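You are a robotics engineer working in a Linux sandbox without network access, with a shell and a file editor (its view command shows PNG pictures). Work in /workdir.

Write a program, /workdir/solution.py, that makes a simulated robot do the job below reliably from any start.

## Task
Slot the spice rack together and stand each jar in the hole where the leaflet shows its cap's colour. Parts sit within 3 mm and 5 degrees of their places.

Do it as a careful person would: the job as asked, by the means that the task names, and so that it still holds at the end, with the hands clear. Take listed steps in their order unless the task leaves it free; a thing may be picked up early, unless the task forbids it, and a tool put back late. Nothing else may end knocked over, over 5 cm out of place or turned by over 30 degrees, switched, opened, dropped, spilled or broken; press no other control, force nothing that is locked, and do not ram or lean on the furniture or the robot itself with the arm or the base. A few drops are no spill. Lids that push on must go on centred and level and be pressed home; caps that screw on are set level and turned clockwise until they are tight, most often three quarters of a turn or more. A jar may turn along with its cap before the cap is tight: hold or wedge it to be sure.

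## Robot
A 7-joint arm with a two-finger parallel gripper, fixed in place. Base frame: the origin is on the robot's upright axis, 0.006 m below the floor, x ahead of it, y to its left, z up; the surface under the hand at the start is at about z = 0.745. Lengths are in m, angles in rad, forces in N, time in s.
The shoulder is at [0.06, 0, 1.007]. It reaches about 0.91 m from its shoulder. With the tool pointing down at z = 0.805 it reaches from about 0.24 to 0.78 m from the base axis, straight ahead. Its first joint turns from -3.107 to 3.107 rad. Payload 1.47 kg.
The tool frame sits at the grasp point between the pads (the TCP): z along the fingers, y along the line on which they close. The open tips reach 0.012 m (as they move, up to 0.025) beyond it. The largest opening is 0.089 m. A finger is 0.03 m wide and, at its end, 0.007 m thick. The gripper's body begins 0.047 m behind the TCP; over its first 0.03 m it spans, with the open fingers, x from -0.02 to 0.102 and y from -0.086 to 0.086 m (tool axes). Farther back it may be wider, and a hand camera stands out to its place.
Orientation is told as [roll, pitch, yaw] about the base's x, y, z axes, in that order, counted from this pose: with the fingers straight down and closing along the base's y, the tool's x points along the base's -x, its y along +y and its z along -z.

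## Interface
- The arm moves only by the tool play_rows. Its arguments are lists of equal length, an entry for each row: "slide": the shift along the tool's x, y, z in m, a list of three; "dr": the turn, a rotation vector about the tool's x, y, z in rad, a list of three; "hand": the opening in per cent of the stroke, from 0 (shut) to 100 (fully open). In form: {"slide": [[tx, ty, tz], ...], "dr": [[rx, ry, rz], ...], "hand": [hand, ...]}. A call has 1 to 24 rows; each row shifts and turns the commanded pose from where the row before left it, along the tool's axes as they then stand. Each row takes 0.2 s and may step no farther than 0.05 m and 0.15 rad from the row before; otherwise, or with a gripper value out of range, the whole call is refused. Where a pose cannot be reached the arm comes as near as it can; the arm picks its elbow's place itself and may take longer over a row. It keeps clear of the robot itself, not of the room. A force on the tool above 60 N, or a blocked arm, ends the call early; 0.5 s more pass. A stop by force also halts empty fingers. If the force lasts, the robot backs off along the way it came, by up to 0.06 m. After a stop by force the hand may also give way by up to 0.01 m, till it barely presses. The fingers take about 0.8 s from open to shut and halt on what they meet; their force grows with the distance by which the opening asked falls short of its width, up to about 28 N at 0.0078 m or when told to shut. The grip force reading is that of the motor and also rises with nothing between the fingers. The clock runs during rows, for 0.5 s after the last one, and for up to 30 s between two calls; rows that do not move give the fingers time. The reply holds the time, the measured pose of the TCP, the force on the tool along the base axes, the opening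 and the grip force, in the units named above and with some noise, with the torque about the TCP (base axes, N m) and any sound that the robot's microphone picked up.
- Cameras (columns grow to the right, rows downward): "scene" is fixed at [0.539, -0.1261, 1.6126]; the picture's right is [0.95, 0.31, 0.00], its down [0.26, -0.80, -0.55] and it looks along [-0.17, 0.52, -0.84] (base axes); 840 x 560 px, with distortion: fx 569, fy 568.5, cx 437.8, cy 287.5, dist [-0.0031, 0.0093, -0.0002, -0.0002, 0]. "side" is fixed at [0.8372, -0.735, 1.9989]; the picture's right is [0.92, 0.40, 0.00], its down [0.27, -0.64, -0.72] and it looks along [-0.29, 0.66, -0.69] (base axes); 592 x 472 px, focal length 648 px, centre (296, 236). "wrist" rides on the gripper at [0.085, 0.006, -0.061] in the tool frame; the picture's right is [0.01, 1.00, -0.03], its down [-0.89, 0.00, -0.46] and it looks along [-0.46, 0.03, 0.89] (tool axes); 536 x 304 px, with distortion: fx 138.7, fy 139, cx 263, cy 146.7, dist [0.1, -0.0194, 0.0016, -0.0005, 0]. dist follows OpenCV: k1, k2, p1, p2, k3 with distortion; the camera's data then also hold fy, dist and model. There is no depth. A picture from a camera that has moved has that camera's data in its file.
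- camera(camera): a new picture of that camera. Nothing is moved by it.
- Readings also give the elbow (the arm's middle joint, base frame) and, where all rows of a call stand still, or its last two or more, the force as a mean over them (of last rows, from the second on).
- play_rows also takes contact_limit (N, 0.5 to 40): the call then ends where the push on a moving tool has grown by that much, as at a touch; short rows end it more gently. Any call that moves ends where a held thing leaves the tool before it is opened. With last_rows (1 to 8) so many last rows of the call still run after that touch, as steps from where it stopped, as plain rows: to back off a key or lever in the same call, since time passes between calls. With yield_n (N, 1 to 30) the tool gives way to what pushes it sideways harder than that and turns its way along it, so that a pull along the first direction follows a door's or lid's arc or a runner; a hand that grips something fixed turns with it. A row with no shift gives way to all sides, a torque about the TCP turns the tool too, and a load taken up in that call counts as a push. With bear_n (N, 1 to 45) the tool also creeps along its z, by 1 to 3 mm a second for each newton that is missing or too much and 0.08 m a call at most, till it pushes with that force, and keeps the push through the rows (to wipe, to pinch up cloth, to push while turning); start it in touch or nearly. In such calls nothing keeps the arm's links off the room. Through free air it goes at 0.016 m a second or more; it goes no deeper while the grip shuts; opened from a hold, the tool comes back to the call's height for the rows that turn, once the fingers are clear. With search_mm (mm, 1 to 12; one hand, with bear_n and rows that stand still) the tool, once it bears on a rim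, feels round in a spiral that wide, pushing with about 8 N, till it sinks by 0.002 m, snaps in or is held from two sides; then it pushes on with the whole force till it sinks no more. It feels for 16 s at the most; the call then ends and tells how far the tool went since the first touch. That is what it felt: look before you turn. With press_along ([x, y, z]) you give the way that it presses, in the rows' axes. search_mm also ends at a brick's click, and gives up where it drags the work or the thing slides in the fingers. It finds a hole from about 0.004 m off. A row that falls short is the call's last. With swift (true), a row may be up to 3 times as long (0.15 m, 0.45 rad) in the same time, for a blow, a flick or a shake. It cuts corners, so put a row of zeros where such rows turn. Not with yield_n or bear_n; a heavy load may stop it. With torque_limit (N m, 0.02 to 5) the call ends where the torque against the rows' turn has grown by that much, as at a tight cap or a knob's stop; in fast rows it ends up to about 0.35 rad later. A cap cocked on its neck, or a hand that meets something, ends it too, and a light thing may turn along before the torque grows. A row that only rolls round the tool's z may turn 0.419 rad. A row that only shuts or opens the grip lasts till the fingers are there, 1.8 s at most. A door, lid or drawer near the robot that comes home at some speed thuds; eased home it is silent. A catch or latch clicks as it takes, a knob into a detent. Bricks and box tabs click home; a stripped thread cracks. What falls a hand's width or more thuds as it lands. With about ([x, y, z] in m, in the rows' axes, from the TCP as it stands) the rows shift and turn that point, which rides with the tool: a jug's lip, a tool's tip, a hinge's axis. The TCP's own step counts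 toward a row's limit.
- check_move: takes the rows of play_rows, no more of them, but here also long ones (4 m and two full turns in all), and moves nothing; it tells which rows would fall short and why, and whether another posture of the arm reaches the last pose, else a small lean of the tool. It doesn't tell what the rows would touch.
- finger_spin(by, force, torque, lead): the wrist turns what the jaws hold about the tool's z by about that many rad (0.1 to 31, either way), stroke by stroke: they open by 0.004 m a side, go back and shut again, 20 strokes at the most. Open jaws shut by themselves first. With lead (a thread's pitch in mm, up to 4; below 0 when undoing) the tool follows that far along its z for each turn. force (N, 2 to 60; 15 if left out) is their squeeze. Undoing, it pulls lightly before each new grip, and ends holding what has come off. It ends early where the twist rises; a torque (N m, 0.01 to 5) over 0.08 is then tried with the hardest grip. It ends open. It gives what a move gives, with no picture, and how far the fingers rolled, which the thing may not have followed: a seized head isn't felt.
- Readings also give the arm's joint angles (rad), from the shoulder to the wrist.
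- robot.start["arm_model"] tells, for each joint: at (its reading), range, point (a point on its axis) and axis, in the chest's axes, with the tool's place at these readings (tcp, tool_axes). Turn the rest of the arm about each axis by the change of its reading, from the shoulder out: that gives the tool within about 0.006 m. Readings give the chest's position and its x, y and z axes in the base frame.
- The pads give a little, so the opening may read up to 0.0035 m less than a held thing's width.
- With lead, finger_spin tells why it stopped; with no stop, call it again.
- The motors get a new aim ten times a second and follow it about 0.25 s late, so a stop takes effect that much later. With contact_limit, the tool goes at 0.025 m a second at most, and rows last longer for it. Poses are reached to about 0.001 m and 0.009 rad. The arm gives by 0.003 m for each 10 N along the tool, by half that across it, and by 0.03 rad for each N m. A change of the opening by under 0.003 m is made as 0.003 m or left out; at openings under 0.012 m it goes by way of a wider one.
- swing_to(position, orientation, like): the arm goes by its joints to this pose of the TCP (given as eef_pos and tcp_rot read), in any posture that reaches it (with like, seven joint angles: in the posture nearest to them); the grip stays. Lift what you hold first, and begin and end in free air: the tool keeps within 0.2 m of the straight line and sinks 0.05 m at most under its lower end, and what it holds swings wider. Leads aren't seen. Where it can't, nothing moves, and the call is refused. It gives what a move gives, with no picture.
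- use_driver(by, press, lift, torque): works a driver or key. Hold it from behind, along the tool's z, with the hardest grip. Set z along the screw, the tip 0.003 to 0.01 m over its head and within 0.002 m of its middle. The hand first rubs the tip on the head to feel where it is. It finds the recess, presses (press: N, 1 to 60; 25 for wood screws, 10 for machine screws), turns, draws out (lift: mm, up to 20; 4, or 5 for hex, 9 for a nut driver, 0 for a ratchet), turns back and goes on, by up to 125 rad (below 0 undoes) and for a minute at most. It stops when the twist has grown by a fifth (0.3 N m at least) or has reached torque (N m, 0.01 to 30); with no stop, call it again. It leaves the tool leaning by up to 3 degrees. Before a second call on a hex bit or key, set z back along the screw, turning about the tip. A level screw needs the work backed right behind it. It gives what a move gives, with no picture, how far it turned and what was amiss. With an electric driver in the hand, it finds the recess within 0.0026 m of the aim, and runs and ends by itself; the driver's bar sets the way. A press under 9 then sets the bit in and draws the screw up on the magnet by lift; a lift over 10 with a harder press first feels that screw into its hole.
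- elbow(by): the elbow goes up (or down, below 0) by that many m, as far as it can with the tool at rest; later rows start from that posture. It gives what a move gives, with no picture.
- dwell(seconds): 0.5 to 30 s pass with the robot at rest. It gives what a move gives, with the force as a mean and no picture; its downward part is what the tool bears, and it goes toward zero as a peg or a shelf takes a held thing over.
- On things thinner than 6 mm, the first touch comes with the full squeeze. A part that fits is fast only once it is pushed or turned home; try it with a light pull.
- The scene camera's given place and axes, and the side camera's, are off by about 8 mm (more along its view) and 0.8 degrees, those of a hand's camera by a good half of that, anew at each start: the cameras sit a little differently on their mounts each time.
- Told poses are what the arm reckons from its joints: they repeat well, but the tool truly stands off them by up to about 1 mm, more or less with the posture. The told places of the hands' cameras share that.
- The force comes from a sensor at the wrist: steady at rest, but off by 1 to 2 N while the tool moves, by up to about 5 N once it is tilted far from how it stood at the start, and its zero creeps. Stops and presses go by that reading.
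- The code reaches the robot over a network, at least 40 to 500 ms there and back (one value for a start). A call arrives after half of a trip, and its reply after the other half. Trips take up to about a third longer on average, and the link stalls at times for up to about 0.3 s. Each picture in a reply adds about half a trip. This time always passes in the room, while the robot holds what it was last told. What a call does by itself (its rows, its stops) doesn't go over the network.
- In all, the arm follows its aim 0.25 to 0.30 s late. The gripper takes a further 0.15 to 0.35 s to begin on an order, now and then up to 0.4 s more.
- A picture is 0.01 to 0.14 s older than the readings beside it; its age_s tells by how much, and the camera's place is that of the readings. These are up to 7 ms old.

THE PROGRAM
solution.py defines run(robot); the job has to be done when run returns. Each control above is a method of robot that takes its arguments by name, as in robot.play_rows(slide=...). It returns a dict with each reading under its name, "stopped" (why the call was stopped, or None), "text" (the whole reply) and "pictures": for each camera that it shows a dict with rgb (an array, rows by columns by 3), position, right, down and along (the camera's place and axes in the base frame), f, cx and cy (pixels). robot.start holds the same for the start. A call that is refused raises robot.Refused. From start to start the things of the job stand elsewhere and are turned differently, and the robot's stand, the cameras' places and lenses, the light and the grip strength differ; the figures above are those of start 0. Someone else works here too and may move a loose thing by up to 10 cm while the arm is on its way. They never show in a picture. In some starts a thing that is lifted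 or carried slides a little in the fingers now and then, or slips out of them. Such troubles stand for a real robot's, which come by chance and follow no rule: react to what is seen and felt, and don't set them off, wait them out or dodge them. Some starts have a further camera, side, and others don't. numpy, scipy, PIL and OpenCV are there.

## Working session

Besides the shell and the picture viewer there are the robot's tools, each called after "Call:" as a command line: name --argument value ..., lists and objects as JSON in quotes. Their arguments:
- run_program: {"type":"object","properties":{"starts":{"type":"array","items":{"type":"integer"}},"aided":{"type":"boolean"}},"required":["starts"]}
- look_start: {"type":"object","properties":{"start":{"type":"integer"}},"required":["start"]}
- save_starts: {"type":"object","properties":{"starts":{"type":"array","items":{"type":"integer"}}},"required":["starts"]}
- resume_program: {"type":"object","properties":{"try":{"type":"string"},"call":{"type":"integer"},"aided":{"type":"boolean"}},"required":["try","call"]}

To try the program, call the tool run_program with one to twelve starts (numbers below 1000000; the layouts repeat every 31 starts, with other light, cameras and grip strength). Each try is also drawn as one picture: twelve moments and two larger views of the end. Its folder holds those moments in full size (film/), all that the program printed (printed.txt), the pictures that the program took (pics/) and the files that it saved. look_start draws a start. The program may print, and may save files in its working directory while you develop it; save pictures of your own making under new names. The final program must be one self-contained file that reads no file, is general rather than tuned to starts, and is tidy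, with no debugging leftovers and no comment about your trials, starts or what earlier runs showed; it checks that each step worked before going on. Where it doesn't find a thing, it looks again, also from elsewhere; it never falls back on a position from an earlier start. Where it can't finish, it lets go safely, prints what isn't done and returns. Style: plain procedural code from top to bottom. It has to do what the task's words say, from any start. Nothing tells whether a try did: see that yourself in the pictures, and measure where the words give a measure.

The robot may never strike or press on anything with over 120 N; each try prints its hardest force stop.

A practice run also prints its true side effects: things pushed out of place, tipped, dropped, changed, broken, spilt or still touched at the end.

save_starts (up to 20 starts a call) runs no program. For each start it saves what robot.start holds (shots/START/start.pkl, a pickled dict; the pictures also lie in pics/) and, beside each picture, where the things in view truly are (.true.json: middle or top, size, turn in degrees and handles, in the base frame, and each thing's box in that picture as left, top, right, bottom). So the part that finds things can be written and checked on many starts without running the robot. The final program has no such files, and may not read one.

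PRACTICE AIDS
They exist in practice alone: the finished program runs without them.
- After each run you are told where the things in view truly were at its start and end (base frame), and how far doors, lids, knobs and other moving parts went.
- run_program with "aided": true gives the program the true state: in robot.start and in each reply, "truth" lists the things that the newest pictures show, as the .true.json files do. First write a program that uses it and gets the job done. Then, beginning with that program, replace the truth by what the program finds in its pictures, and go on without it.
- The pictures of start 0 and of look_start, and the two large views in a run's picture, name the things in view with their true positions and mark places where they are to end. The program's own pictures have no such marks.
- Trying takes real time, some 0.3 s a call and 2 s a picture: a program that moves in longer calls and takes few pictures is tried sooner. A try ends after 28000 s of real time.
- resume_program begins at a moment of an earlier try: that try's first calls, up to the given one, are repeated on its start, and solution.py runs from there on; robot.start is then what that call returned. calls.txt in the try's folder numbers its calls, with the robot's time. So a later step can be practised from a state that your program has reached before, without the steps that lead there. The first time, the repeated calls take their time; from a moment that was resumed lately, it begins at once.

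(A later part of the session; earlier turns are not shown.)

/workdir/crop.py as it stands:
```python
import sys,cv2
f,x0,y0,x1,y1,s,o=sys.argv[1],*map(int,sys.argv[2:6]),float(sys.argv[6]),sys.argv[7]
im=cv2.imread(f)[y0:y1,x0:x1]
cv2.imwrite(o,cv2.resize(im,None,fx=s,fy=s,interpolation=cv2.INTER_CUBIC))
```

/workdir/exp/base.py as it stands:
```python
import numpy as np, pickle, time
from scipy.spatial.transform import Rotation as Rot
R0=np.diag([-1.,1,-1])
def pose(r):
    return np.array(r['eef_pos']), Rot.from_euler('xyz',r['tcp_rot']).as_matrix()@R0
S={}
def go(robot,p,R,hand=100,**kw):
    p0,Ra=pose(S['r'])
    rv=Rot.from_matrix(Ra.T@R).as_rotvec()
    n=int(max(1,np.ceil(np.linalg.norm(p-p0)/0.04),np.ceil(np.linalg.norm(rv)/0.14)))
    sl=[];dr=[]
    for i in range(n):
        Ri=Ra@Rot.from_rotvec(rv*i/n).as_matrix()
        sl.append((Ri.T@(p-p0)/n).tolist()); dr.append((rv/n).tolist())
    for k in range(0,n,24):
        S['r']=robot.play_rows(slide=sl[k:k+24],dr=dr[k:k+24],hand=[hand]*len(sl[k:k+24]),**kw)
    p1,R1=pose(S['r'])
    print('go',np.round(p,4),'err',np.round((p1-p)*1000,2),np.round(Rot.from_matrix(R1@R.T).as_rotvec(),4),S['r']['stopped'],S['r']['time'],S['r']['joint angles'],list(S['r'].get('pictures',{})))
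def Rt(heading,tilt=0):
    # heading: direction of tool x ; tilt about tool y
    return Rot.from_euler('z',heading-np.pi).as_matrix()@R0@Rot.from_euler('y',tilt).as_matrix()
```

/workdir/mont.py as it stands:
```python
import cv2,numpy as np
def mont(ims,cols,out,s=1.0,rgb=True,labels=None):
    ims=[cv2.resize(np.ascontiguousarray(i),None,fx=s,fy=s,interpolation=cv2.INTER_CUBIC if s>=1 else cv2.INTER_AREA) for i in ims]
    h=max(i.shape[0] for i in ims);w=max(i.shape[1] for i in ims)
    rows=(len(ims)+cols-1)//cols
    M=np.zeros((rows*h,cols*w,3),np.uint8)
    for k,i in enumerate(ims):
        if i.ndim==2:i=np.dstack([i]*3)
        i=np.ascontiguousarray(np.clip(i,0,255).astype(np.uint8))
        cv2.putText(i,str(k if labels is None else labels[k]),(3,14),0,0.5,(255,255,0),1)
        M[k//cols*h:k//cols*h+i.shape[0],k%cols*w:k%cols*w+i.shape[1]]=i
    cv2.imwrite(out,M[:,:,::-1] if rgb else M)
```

View /workdir/v/a.png

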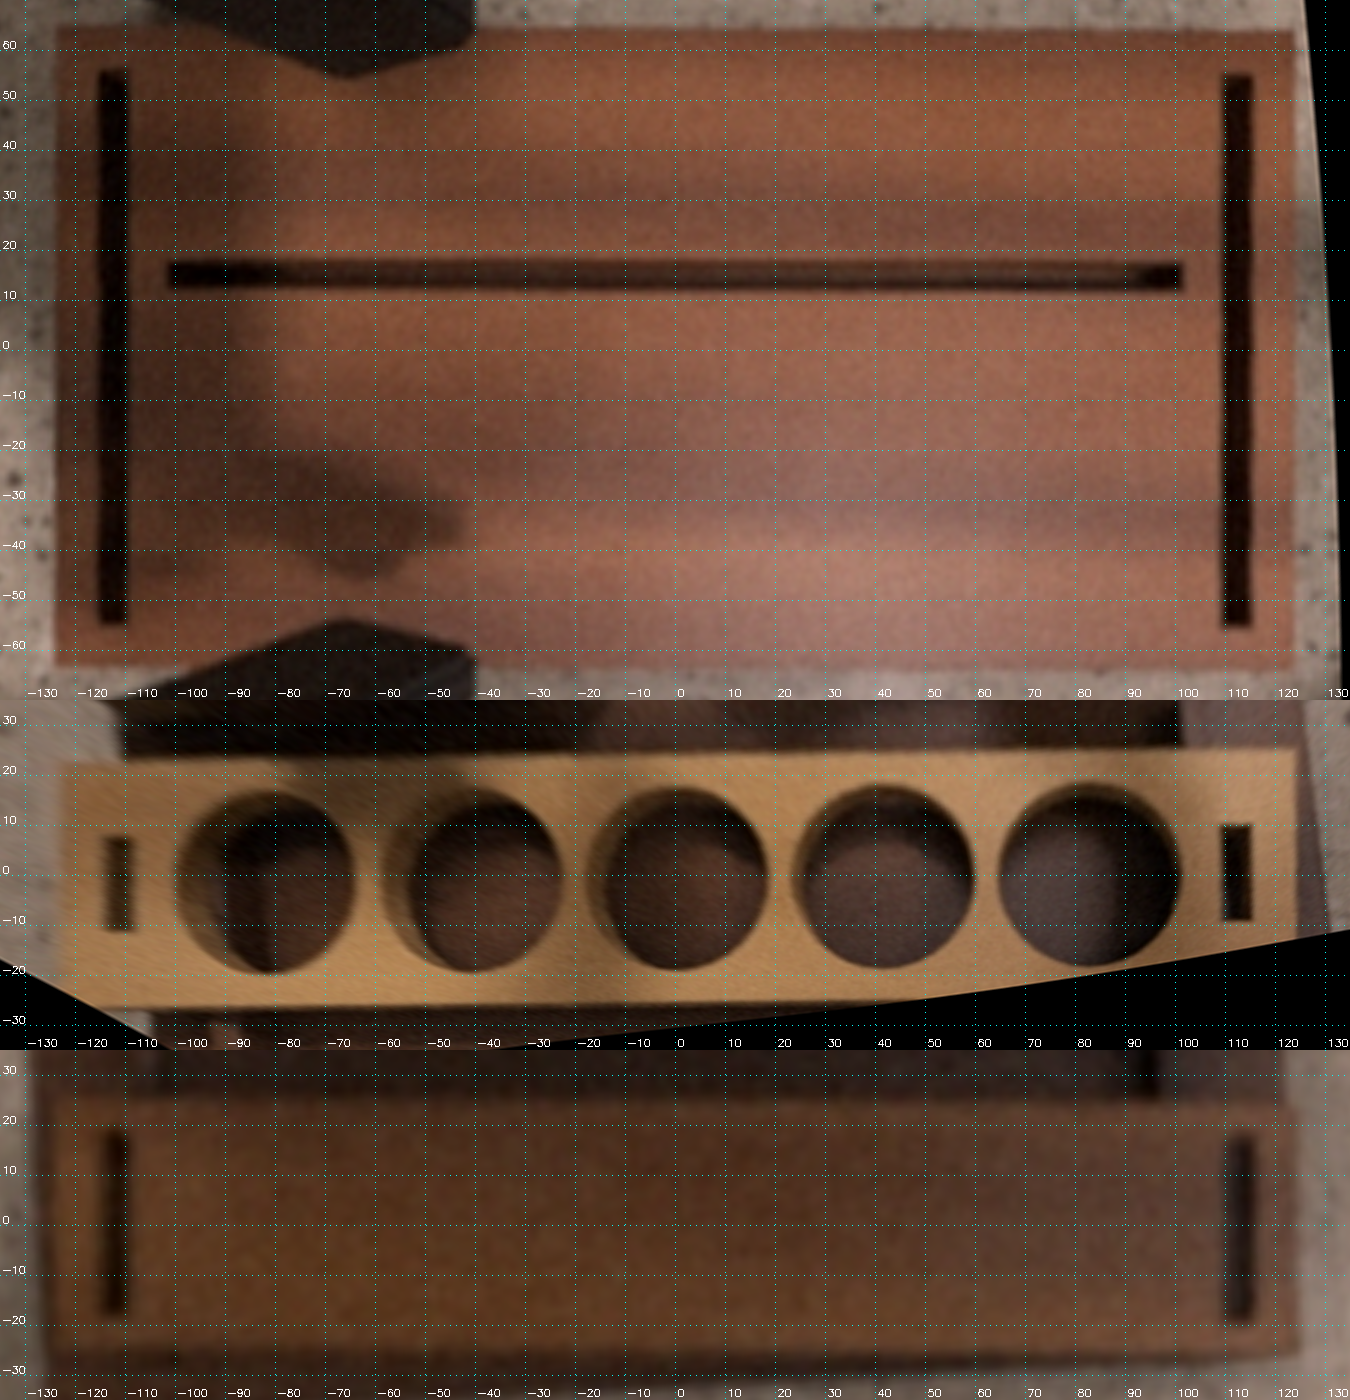

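View /workdir/v/b.png

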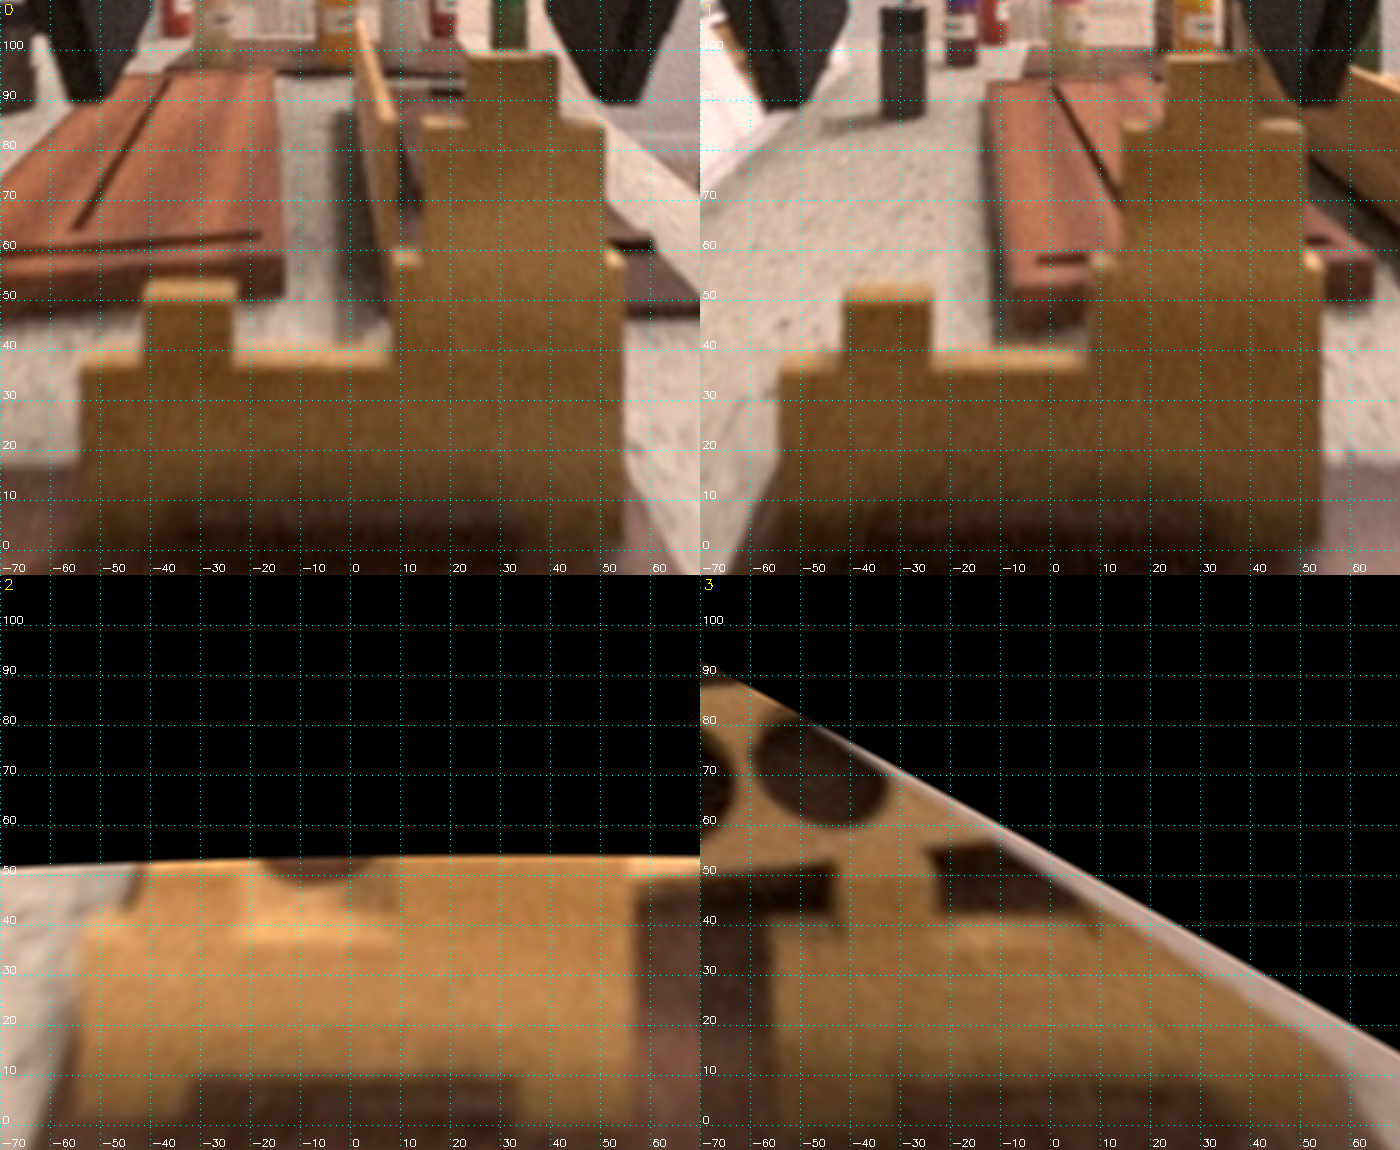

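```bash
cd /workdir; cat exp/base.py - > solution.py <<'E'
def run(robot):
    S['r']=robot.start
    go(robot,np.array([0.33,0.40,0.93]),Rt(0.3))
    R=Rt(0.3)
    out=[]
    rng=np.random.default_rng(0)
    def step(d,tag,hand=100,n=1,pr=False,rot=np.zeros(3),z=1,**kw):
        r=robot.play_rows(slide=[(R.T@np.array(d)).tolist()]*n+[[0,0,0]]*z,dr=[(R.T@rot).tolist()]*n+[[0,0,0]]*z,hand=[hand]*(n+z),**kw)
        S['r']=r
        out.append((tag,np.array(d)*n,rot,r['eef_pos'],r['tcp_rot'],r['joint angles']))
        if pr: print(tag,r['time'],r['eef_pos'],r['ft_force'],r['moment'],r['gripper_width'],r['stopped'],[k for k in r if k not in robot.start])
    for i in range(90): step(rng.normal(0,0.0006,3),'r')
    for i in range(30): step(rng.normal(0,0.004,3),'R')
    log=[]
    for hd,hand in [(1.885,100),(1.885,45),(0.314,45)]:
        go(robot,np.array([0.44,0.17,1.15]),Rt(hd),hand)
        if hd>1: go(robot,np.array([0.44,0.17,1.15]),Rt(hd,0.9),hand)
        else: go(robot,np.array([0.44,0.17,1.15]),Rt(hd)@Rot.from_euler('x',0.9).as_matrix(),hand)
        r=robot.dwell(seconds=1)
        log.append((r,robot.camera(camera='scene'),robot.camera(camera='wrist')))
    go(robot,np.array([0.363,0.41,0.9]),Rt(0.3),0)
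    go(robot,np.array([0.363,0.41,0.80]),Rt(0.3),0)
    for v in [0.004,0.001,0.0005]:
        step([0,0,-v],'down',0,22,True,contact_limit=3)
        step([0,0,-v],'down',0,22,True,contact_limit=3) if not S['r']['stopped'] else None
        step([0,0,0],'rest',0,2,True)
        step([0,0,0.006],'up6',0,1,True)
    step([0,0,0],'bear',0,10,True,bear_n=5)
    step([0,0,0],'rest',0,2,True)
    step([0.001,0,0],'bear slide',0,5,True,bear_n=5)
    step([0,0,0.006],'up6',0,1,True)
    for i in range(8): step([0,0,-0.001],'dn1',0,1,True,z=2)
    step([0,0,0.03],'up',0,1,True)
    pickle.dump((out,log),open('log.pkl','wb'))
E
```

```text
(no output)
```

Call:
run_program --starts '[0]' --aided true

```text
start 0: the program ran to its end; ended at 189 s after 160 calls; force stops 0; side effects: none; picture: runs/004_start0/film.png
truly, at the start (base frame, m): spice rack foot middle [0.363, 0.431, 0.754], turned -33.0 degrees; stepped side middle [0.149, 0.483, 0.802], turned 140.0 degrees; jar holder middle [0.227, 0.288, 0.763], turned -58.0 degrees; stepped side middle [0.238, 0.589, 0.802], turned 140.0 degrees; jar holder middle [0.151, 0.575, 0.763], turned -137.0 degrees; riser board middle [0.277, 0.354, 0.781], turned 140.0 degrees; step shelf middle [0.09, 0.619, 0.763], turned -133.0 degrees; pepper jar middle [0.512, 0.482, 0.785], turned 39.0 degrees; chilli jar middle [0.467, 0.048, 0.785], turned -75.0 degrees; cumin jar middle [0.447, 0.135, 0.793], turned 73.0 degrees; turmeric jar middle [0.431, 0.24, 0.793], turned -87.0 degrees; ginger jar middle [0.476, 0.211, 0.793], turned 127.0 degrees; paprika jar middle [0.668, 0.288, 0.785], turned -24.0 degrees; garlic jar middle [0.505, 0.327, 0.793], turned -47.0 degrees; salt jar middle [0.396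, 0.199, 0.793], turned -2.0 degrees; basil jar middle [0.341, 0.112, 0.785], turned 62.0 degrees
truly, at the end (base frame, m): spice rack foot middle [0.369, 0.434, 0.754], turned -33.0 degrees; stepped side middle [0.149, 0.483, 0.802], turned 140.0 degrees; jar holder middle [0.227, 0.288, 0.763], turned -58.0 degrees; stepped side middle [0.238, 0.589, 0.802], turned 140.0 degrees; jar holder middle [0.151, 0.575, 0.763], turned -137.0 degrees; riser board middle [0.277, 0.354, 0.781], turned 140.0 degrees; step shelf middle [0.09, 0.619, 0.763], turned -133.0 degrees; pepper jar middle [0.512, 0.482, 0.785], turned 39.0 degrees; chilli jar middle [0.467, 0.048, 0.785], turned -75.0 degrees; cumin jar middle [0.447, 0.135, 0.793], turned 73.0 degrees; turmeric jar middle [0.431, 0.24, 0.793], turned -87.0 degrees; ginger jar middle [0.476, 0.211, 0.793], turned 127.0 degrees; paprika jar middle [0.668, 0.288, 0.785], turned -24.0 degrees; garlic jar middle [0.505, 0.327, 0.793], turned -47.0 degrees; salt jar middle [0.396, 0.199, 0.793], turned -2.0 degrees; basil jar middle [0.341, 0.112, 0.785], turned 62.0 degrees
"]
up6 164.6 [0.3632, 0.4105, 0.7928] [-0.2, -0.1, -0.1] [0.02, -0.02, 0.01] 0.0 None ["joints allow a turn about the tool's z of"]
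down 168.1 [0.3631, 0.4105, 0.7866] [-0.3, -0.1, 0.3] [0.01, -0.05, 0.0] 0.0 stopped in row 14: the force on the tool changed by as much as was asked; the commanded pose now lies on the row's line, as far along as the tool got ["joints allow a turn about the tool's z of", 'stopped in row 14']
rest 169.4 [0.3631, 0.4105, 0.7866] [-0.4, -0.2, 0.1] [0.03, -0.06, 0.01] 0.0 None ['mean force', "joints allow a turn about the tool's z of"]
up6 170.4 [0.363, 0.4105, 0.7929] [-0.3, -0.1, -0.2] [0.01, -0.05, 0.01] 0.0 None ["joints allow a turn about the tool's z of"]
bear 173.3 [0.364, 0.4116, 0.7865] [-0.6, -0.2, 5.2] [0.0, 0.02, 0.02] 0.0 None ['mean force', "joints allow a turn about the tool's z of"]
rest 174.5 [0.3641, 0.4116, 0.7865] [-0.6, -0.2, 5.2] [0.01, 0.04, 0.03] 0.0 None ['mean force', "joints allow a turn about the tool's z of"]
bear slide 176.3 [0.3681, 0.4119, 0.7865] [-1.4, 0.5, 5.4] [0.01, 0.05, 0.02] 0.0 None ["joints allow a turn about the tool's z of"]
up6 177.4 [0.3681, 0.4105, 0.7902] [-0.4, -0.1, 0.0] [0.02, -0.06, 0.0] 0.0 None ["joints allow a turn about the tool's z of"]
dn1 178.6 [0.368, 0.4105, 0.7892] [-0.3, -0.2, 0.0] [0.02, -0.04, 0.0] 0.0 None ['mean force', "joints allow a turn about the tool's z of"]
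dn1 179.9 [0.3682, 0.4106, 0.7882] [-0.4, -0.2, 0.0] [0.02, -0.05, 0.01] 0.0 None ['mean force', "joints allow a turn about the tool's z of"]
dn1 181.1 [0.368, 0.4104, 0.7871] [-0.2, -0.2, -0.1] [0.02, -0.02, 0.01] 0.0 None ['mean force', "joints allow a turn about the tool's z of"]
dn1 183.1 [0.3682, 0.4106, 0.7865] [-1.0, -1.2, 5.7] [-0.03, 0.07, 0.01] 0.0 None ['mean force', "joints allow a turn about the tool's z of"]
dn1 184.4 [0.3683, 0.4109, 0.7865] [-0.6, -0.7, 4.4] [-0.03, 0.03, 0.02] 0.0 None ['mean force', "joints allow a turn about the tool's z of"]
dn1 185.6 [0.3686, 0.4115, 0.7865] [-1.0, -1.1, 6.1] [-0.03, 0.04, 0.02] 0.0 None ['mean force', "joints allow a turn about the tool's z of"]
dn1 186.9 [0.3686, 0.4115, 0.7866] [-0.9, -0.5, 7.2] [-0.03, 0.06, 0.01] 0.0 None ['mean force', "joints allow a turn about the tool's z of"]
dn1 188.1 [0.3686, 0.4115, 0.7865] [-1.5, -1.3, 9.1] [-0.05, 0.09, 0.02] 0.0 None ['mean force', "joints allow a turn about the tool's z of"]
up 189.2 [0.3684, 0.4102, 0.8111] [-0.4, -0.2, 0.1] [0.03, -0.06, 0.01] 0.0 None ["joints allow a turn about the tool's z of"]
```

```bash
cd /workdir; grep -E "^(down|rest|up6)" runs/004_start0/printed.txt | cut -c1-110 | head -8; python3 - <<'E'
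import pickle,numpy as np
from mont import *
out,log=pickle.load(open('runs/004_start0/log.pkl','rb'))
o=[a for a in out if a[0] in 'rR']
c=np.cumsum([a[1] for a in o],0)*1000;m=(np.array([a[3] for a in o])-[0.33,0.4,0.93])*1000
e=m-c;print(e.mean(0),e.std(0),abs(e).max(0)); print(e[90:].std(0))
best=[]
for a in np.arange(0,180,0.5):
  for p in np.arange(0.8,1.4,0.01):
    u=m[:,0]*np.cos(np.radians(a))+m[:,1]*np.sin(np.radians(a))
    best.append((abs(np.exp(2j*np.pi*u/p).mean()),a,p))
best.sort(reverse=True);print(np.round(best[:8],2))
print([ (round(p,2),round(abs(np.exp(2j*np.pi*m[:,2]/p).mean()),2)) for p in np.arange(0.95,1.1,0.01)])
a=np.radians(best[0][1]);R=np.array([[np.cos(a),np.sin(a),0],[-np.sin(a),np.cos(a),0],[0,0,1]])
for i in range(14):print(np.round(R@c[i],2),np.round(R@m[i],2))
mont([l[1]['pictures']['scene']['rgb'][0:420,200:620] for l in log],3,'v/a.png',1.3)
E
```

```text
down 157.6 [0.363, 0.4107, 0.7865] [-0.3, 0.2, 0.6] [0.03, -0.03, 0.0] 0.0 stopped in row 6: the force on the 
rest 158.8 [0.3631, 0.4105, 0.7865] [-0.5, -0.2, 0.2] [0.01, -0.05, 0.01] 0.0 None ['mean force', "joints allo
up6 159.8 [0.363, 0.4104, 0.7929] [-0.3, -0.2, -0.1] [0.03, -0.04, 0.01] 0.0 None ["joints allow a turn about 
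down 162.3 [0.3632, 0.4106, 0.7867] [-0.2, 0.0, 0.4] [0.0, -0.04, 0.01] 0.0 stopped in row 9: the force on the
rest 163.6 [0.3632, 0.4106, 0.7867] [-0.4, 0.0, 0.1] [0.0, -0.05, 0.01] 0.0 None ['mean force', "joints allow 
up6 164.6 [0.3632, 0.4105, 0.7928] [-0.2, -0.1, -0.1] [0.02, -0.02, 0.01] 0.0 None ["joints allow a turn about
down 168.1 [0.3631, 0.4105, 0.7866] [-0.3, -0.1, 0.3] [0.01, -0.05, 0.0] 0.0 stopped in row 14: the force on t
rest 169.4 [0.3631, 0.4105, 0.7866] [-0.4, -0.2, 0.1] [0.03, -0.06, 0.01] 0.0 None ['mean force', "joints allo
[ 0.01746568  0.17452491 -0.74515197] [0.3227915  0.33787388 0.37696225] [0.7496326  0.81421952 1.63050766]
[0.25018326 0.27787888 0.33051723]
[[  0.53 114.     1.11]
 [  0.53 109.     1.01]
 [  0.52 109.     1.  ]
 [  0.52 113.5    1.12]
 [  0.52 109.     1.03]
 [  0.52 110.5    1.08]
 [  0.52 108.5    1.03]
 [  0.52 114.     1.12]]
[(np.float64(0.95), np.float64(0.12)), (np.float64(0.96), np.float64(0.18)), (np.float64(0.97), np.float64(0.16)), (np.float64(0.98), np.float64(0.18)), (np.float64(0.99), np.float64(0.22)), (np.float64(1.0), np.float64(0.27)), (np.float64(1.01), np.float64(0.34)), (np.float64(1.02), np.float64(0.32)), (np.float64(1.03), np.float64(0.19)), (np.float64(1.04), np.float64(0.2)), (np.float64(1.05), np.float64(0.29)), (np.float64(1.06), np.float64(0.24)), (np.float64(1.07), np.float64(0.17)), (np.float64(1.08), np.float64(0.28)), (np.float64(1.09), np.float64(0.37)), (np.float64(1.1), np.float64(0.38))]
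[-0.1  -0.04  0.38] [-0.12 -0.27  0.3 ]
[-0.42  0.04  0.6 ] [ 0.01 -0.22  0.1 ]
[-0.22 -0.91  0.18] [ 0.01 -1.21 -0.2 ]
[-0.25 -0.06  0.2 ] [ 0.18 -0.08 -0.1 ]
[ 0.19  1.26 -0.54] [ 0.32  0.95 -1.2 ]
[ 0.07  1.8  -0.73] [ 0.41  1.9  -1.  ]
[ 0.54  1.32 -0.81] [ 0.1   0.72 -0.9 ]
[-0.15  0.73 -0.6 ] [ 0.14  0.81 -0.9 ]
[-0.32  0.21 -1.05] [ 0.23 -0.21 -1.9 ]
[-0.35  0.83 -0.91] [ 0.35  1.27 -2.1 ]
[-0.22  1.43 -1.01] [ 0.26  1.09 -2.1 ]
[-0.23  1.09 -0.8 ] [ 0.26  1.09 -2.1 ]
[-0.14  1.48 -0.33] [ 0.33  0.73 -0.6 ]
[-1.2   0.96  0.58] [-0.5  1.1  0.3]
```

View /workdir/v/a.png

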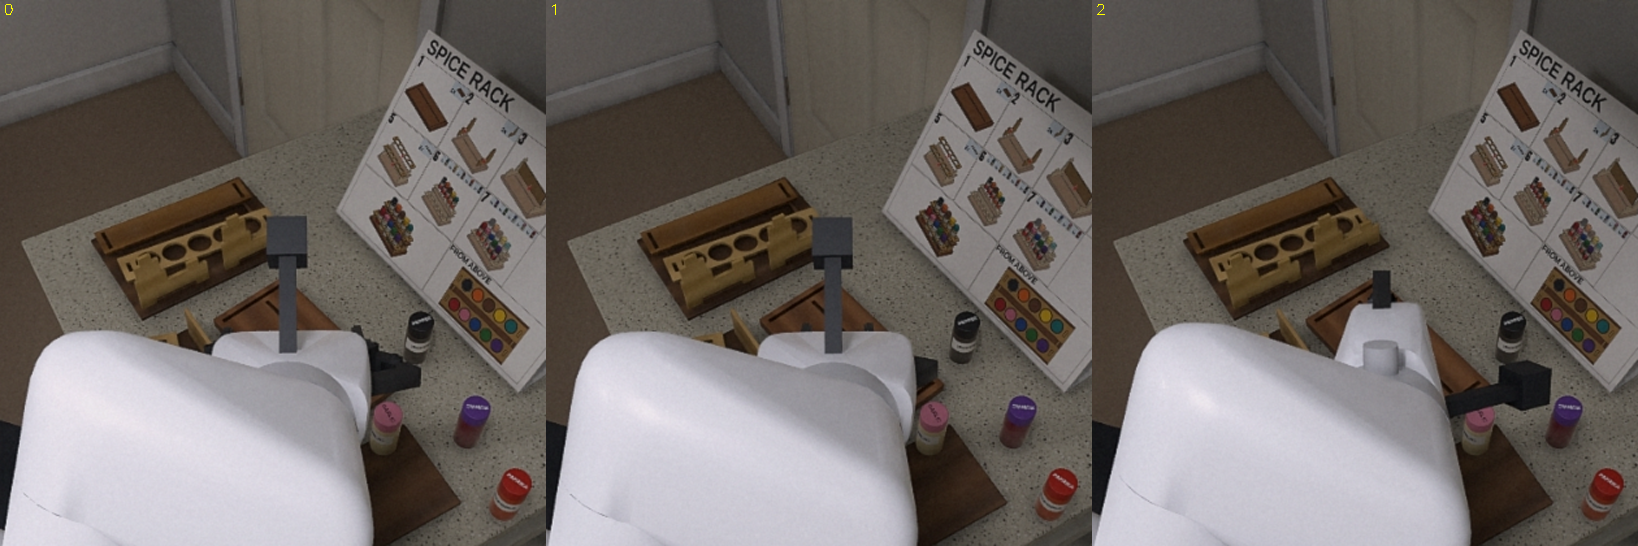

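```bash
cd /workdir; mkdir -p src
cat > exp/mot.py <<'E'
import numpy as np, pickle, cv2
from scipy.spatial.transform import Rotation
def turn(v): return cv2.Rodrigues(np.asarray(v, float))[0]
def frame(p=(0,0,0), R=np.eye(3)):
    T=np.eye(4);T[:3,:3]=R;T[:3,3]=p;return T
DOWN=np.diag([1.,-1,-1])
def facing(h,pitch=0,roll=0): return turn([0,0,h])@DOWN@turn([roll,0,0])@turn([0,pitch,0])
def tool_pose(r): return frame(r['eef_pos'],Rotation.from_euler('xyz',r['tcp_rot']).as_matrix()@np.diag([-1.,1,-1]))
def wrap(a): return (a+np.pi)%(2*np.pi)-np.pi
def split(T):
    M=T[:3,:3]@DOWN
    h=np.arctan2(M[1,0]-M[0,1],M[0,0]+M[1,1])
    lean=Rotation.from_matrix(turn([0,0,-h])@M).as_rotvec()
    a=np.arctan2(T[1,3],T[0,3])
    return np.r_[a,np.hypot(T[0,3],T[1,3]),T[2,3],wrap(h-a),lean]
def join(v): return frame([v[1]*np.cos(v[0]),v[1]*np.sin(v[0]),v[2]],turn([0,0,v[0]+v[3]])@turn(v[4:])@DOWN)
def play(w,poses,**kw):
    for k in range(0,len(poses),24):
        ch=poses[k:k+24]
        st=[np.linalg.inv(a)@b for a,b in zip([w['aim']]+ch,ch)]
        w['now']=w['robot'].play_rows(slide=[s[:3,3].tolist() for s in st],dr=[Rotation.from_matrix(s[:3,:3]).as_rotvec().tolist() for s in st],hand=[w['hand']]*len(ch),**kw)
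        w['aim']=ch[-1]
        if w['now']['stopped']:
            print('STOP',w['now']['stopped'][:80]);w['aim']=tool_pose(w['now']);return False
    return True
def sweep(w,goal):
    a,b=split(w['aim']),split(goal);d=b-a
    n=int(np.ceil(max(np.linalg.norm([d[0]*max(a[1],b[1]),d[1],d[2]])/0.04,np.linalg.norm([d[0]+d[3],*d[4:]])/0.135,1)))
    ok=play(w,[join(a+d*(i+1)/n) for i in range(n)]+[goal])
    e=np.linalg.norm(tool_pose(w['now'])[:3,3]-goal[:3,3])
    if e>0.002:print('short',e)
    return ok
def shot(w,cam):
    r=w['robot'].camera(camera=cam)
    return dict(name=cam,pic=r['pictures'][cam],now={k:v for k,v in w['now'].items() if k not in('pictures','truth')},truth=r.get('truth'))
def aimed(c,R,h):
    al=R@np.array([-0.46,0,0.89])
    return frame(np.array(c)+al*h/al[2]-R@np.array([0.085,0,-0.061]),R)
E
cat exp/mot.py - > solution.py <<'E'
def run(robot):
    w=dict(robot=robot,now=robot.start,aim=tool_pose(robot.start),hand=100)
    foot=[t for t in robot.start['truth'] if 'foot' in t['name']][0]
    c=np.array(foot['centre']);a=np.arctan2(c[1],c[0]);yaw=np.radians(foot['yaw'])
    ex=np.array([np.cos(yaw),np.sin(yaw),0]);ey=np.array([-ex[1],ex[0],0])
    log=[]
    sweep(w,frame([*w['aim'][:2,3],1.06],w['aim'][:3,:3]))
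    g=join(np.r_[a,0.42,1.06,2.3,0,0,0]);sweep(w,g)
    w['now']=robot.swing_to(position=g[:3,3].tolist(),orientation=w['now']['tcp_rot'],like=[a,-0.3,0,2.1,0,1.35,-2.3])
    w['aim']=g
    for h,p,r,d in [(2.3,0,0,.24),(1.5,0.45,0,.26),(1.2,-0.1,0,.23),(0,0.3,0,.26),(0,-0.1,0,.23),(-1.2,-0.1,0,.23),(-1.5,0.45,0,.26),(-2.3,0,0,.24)]:
        sweep(w,aimed(c,facing(a+h,p,r),d));log.append(shot(w,'wrist'))
    for dx,dy in [(0.27,-0.1),(0.25,0.08),(0,-0.14),(-0.28,-0.06)]:
        t=c+dx*ex+dy*ey
        sweep(w,aimed(t,facing(np.arctan2(t[1],t[0]),0.25),0.32));log.append(shot(w,'wrist'))
    sweep(w,join(np.r_[a,0.3,1.1,0,0,0,0]));log.append(shot(w,'scene'))
    print(w['now']['joint angles'])
    pickle.dump((robot.start,log),open('log.pkl','wb'))
E
```

```text
(no output)
```

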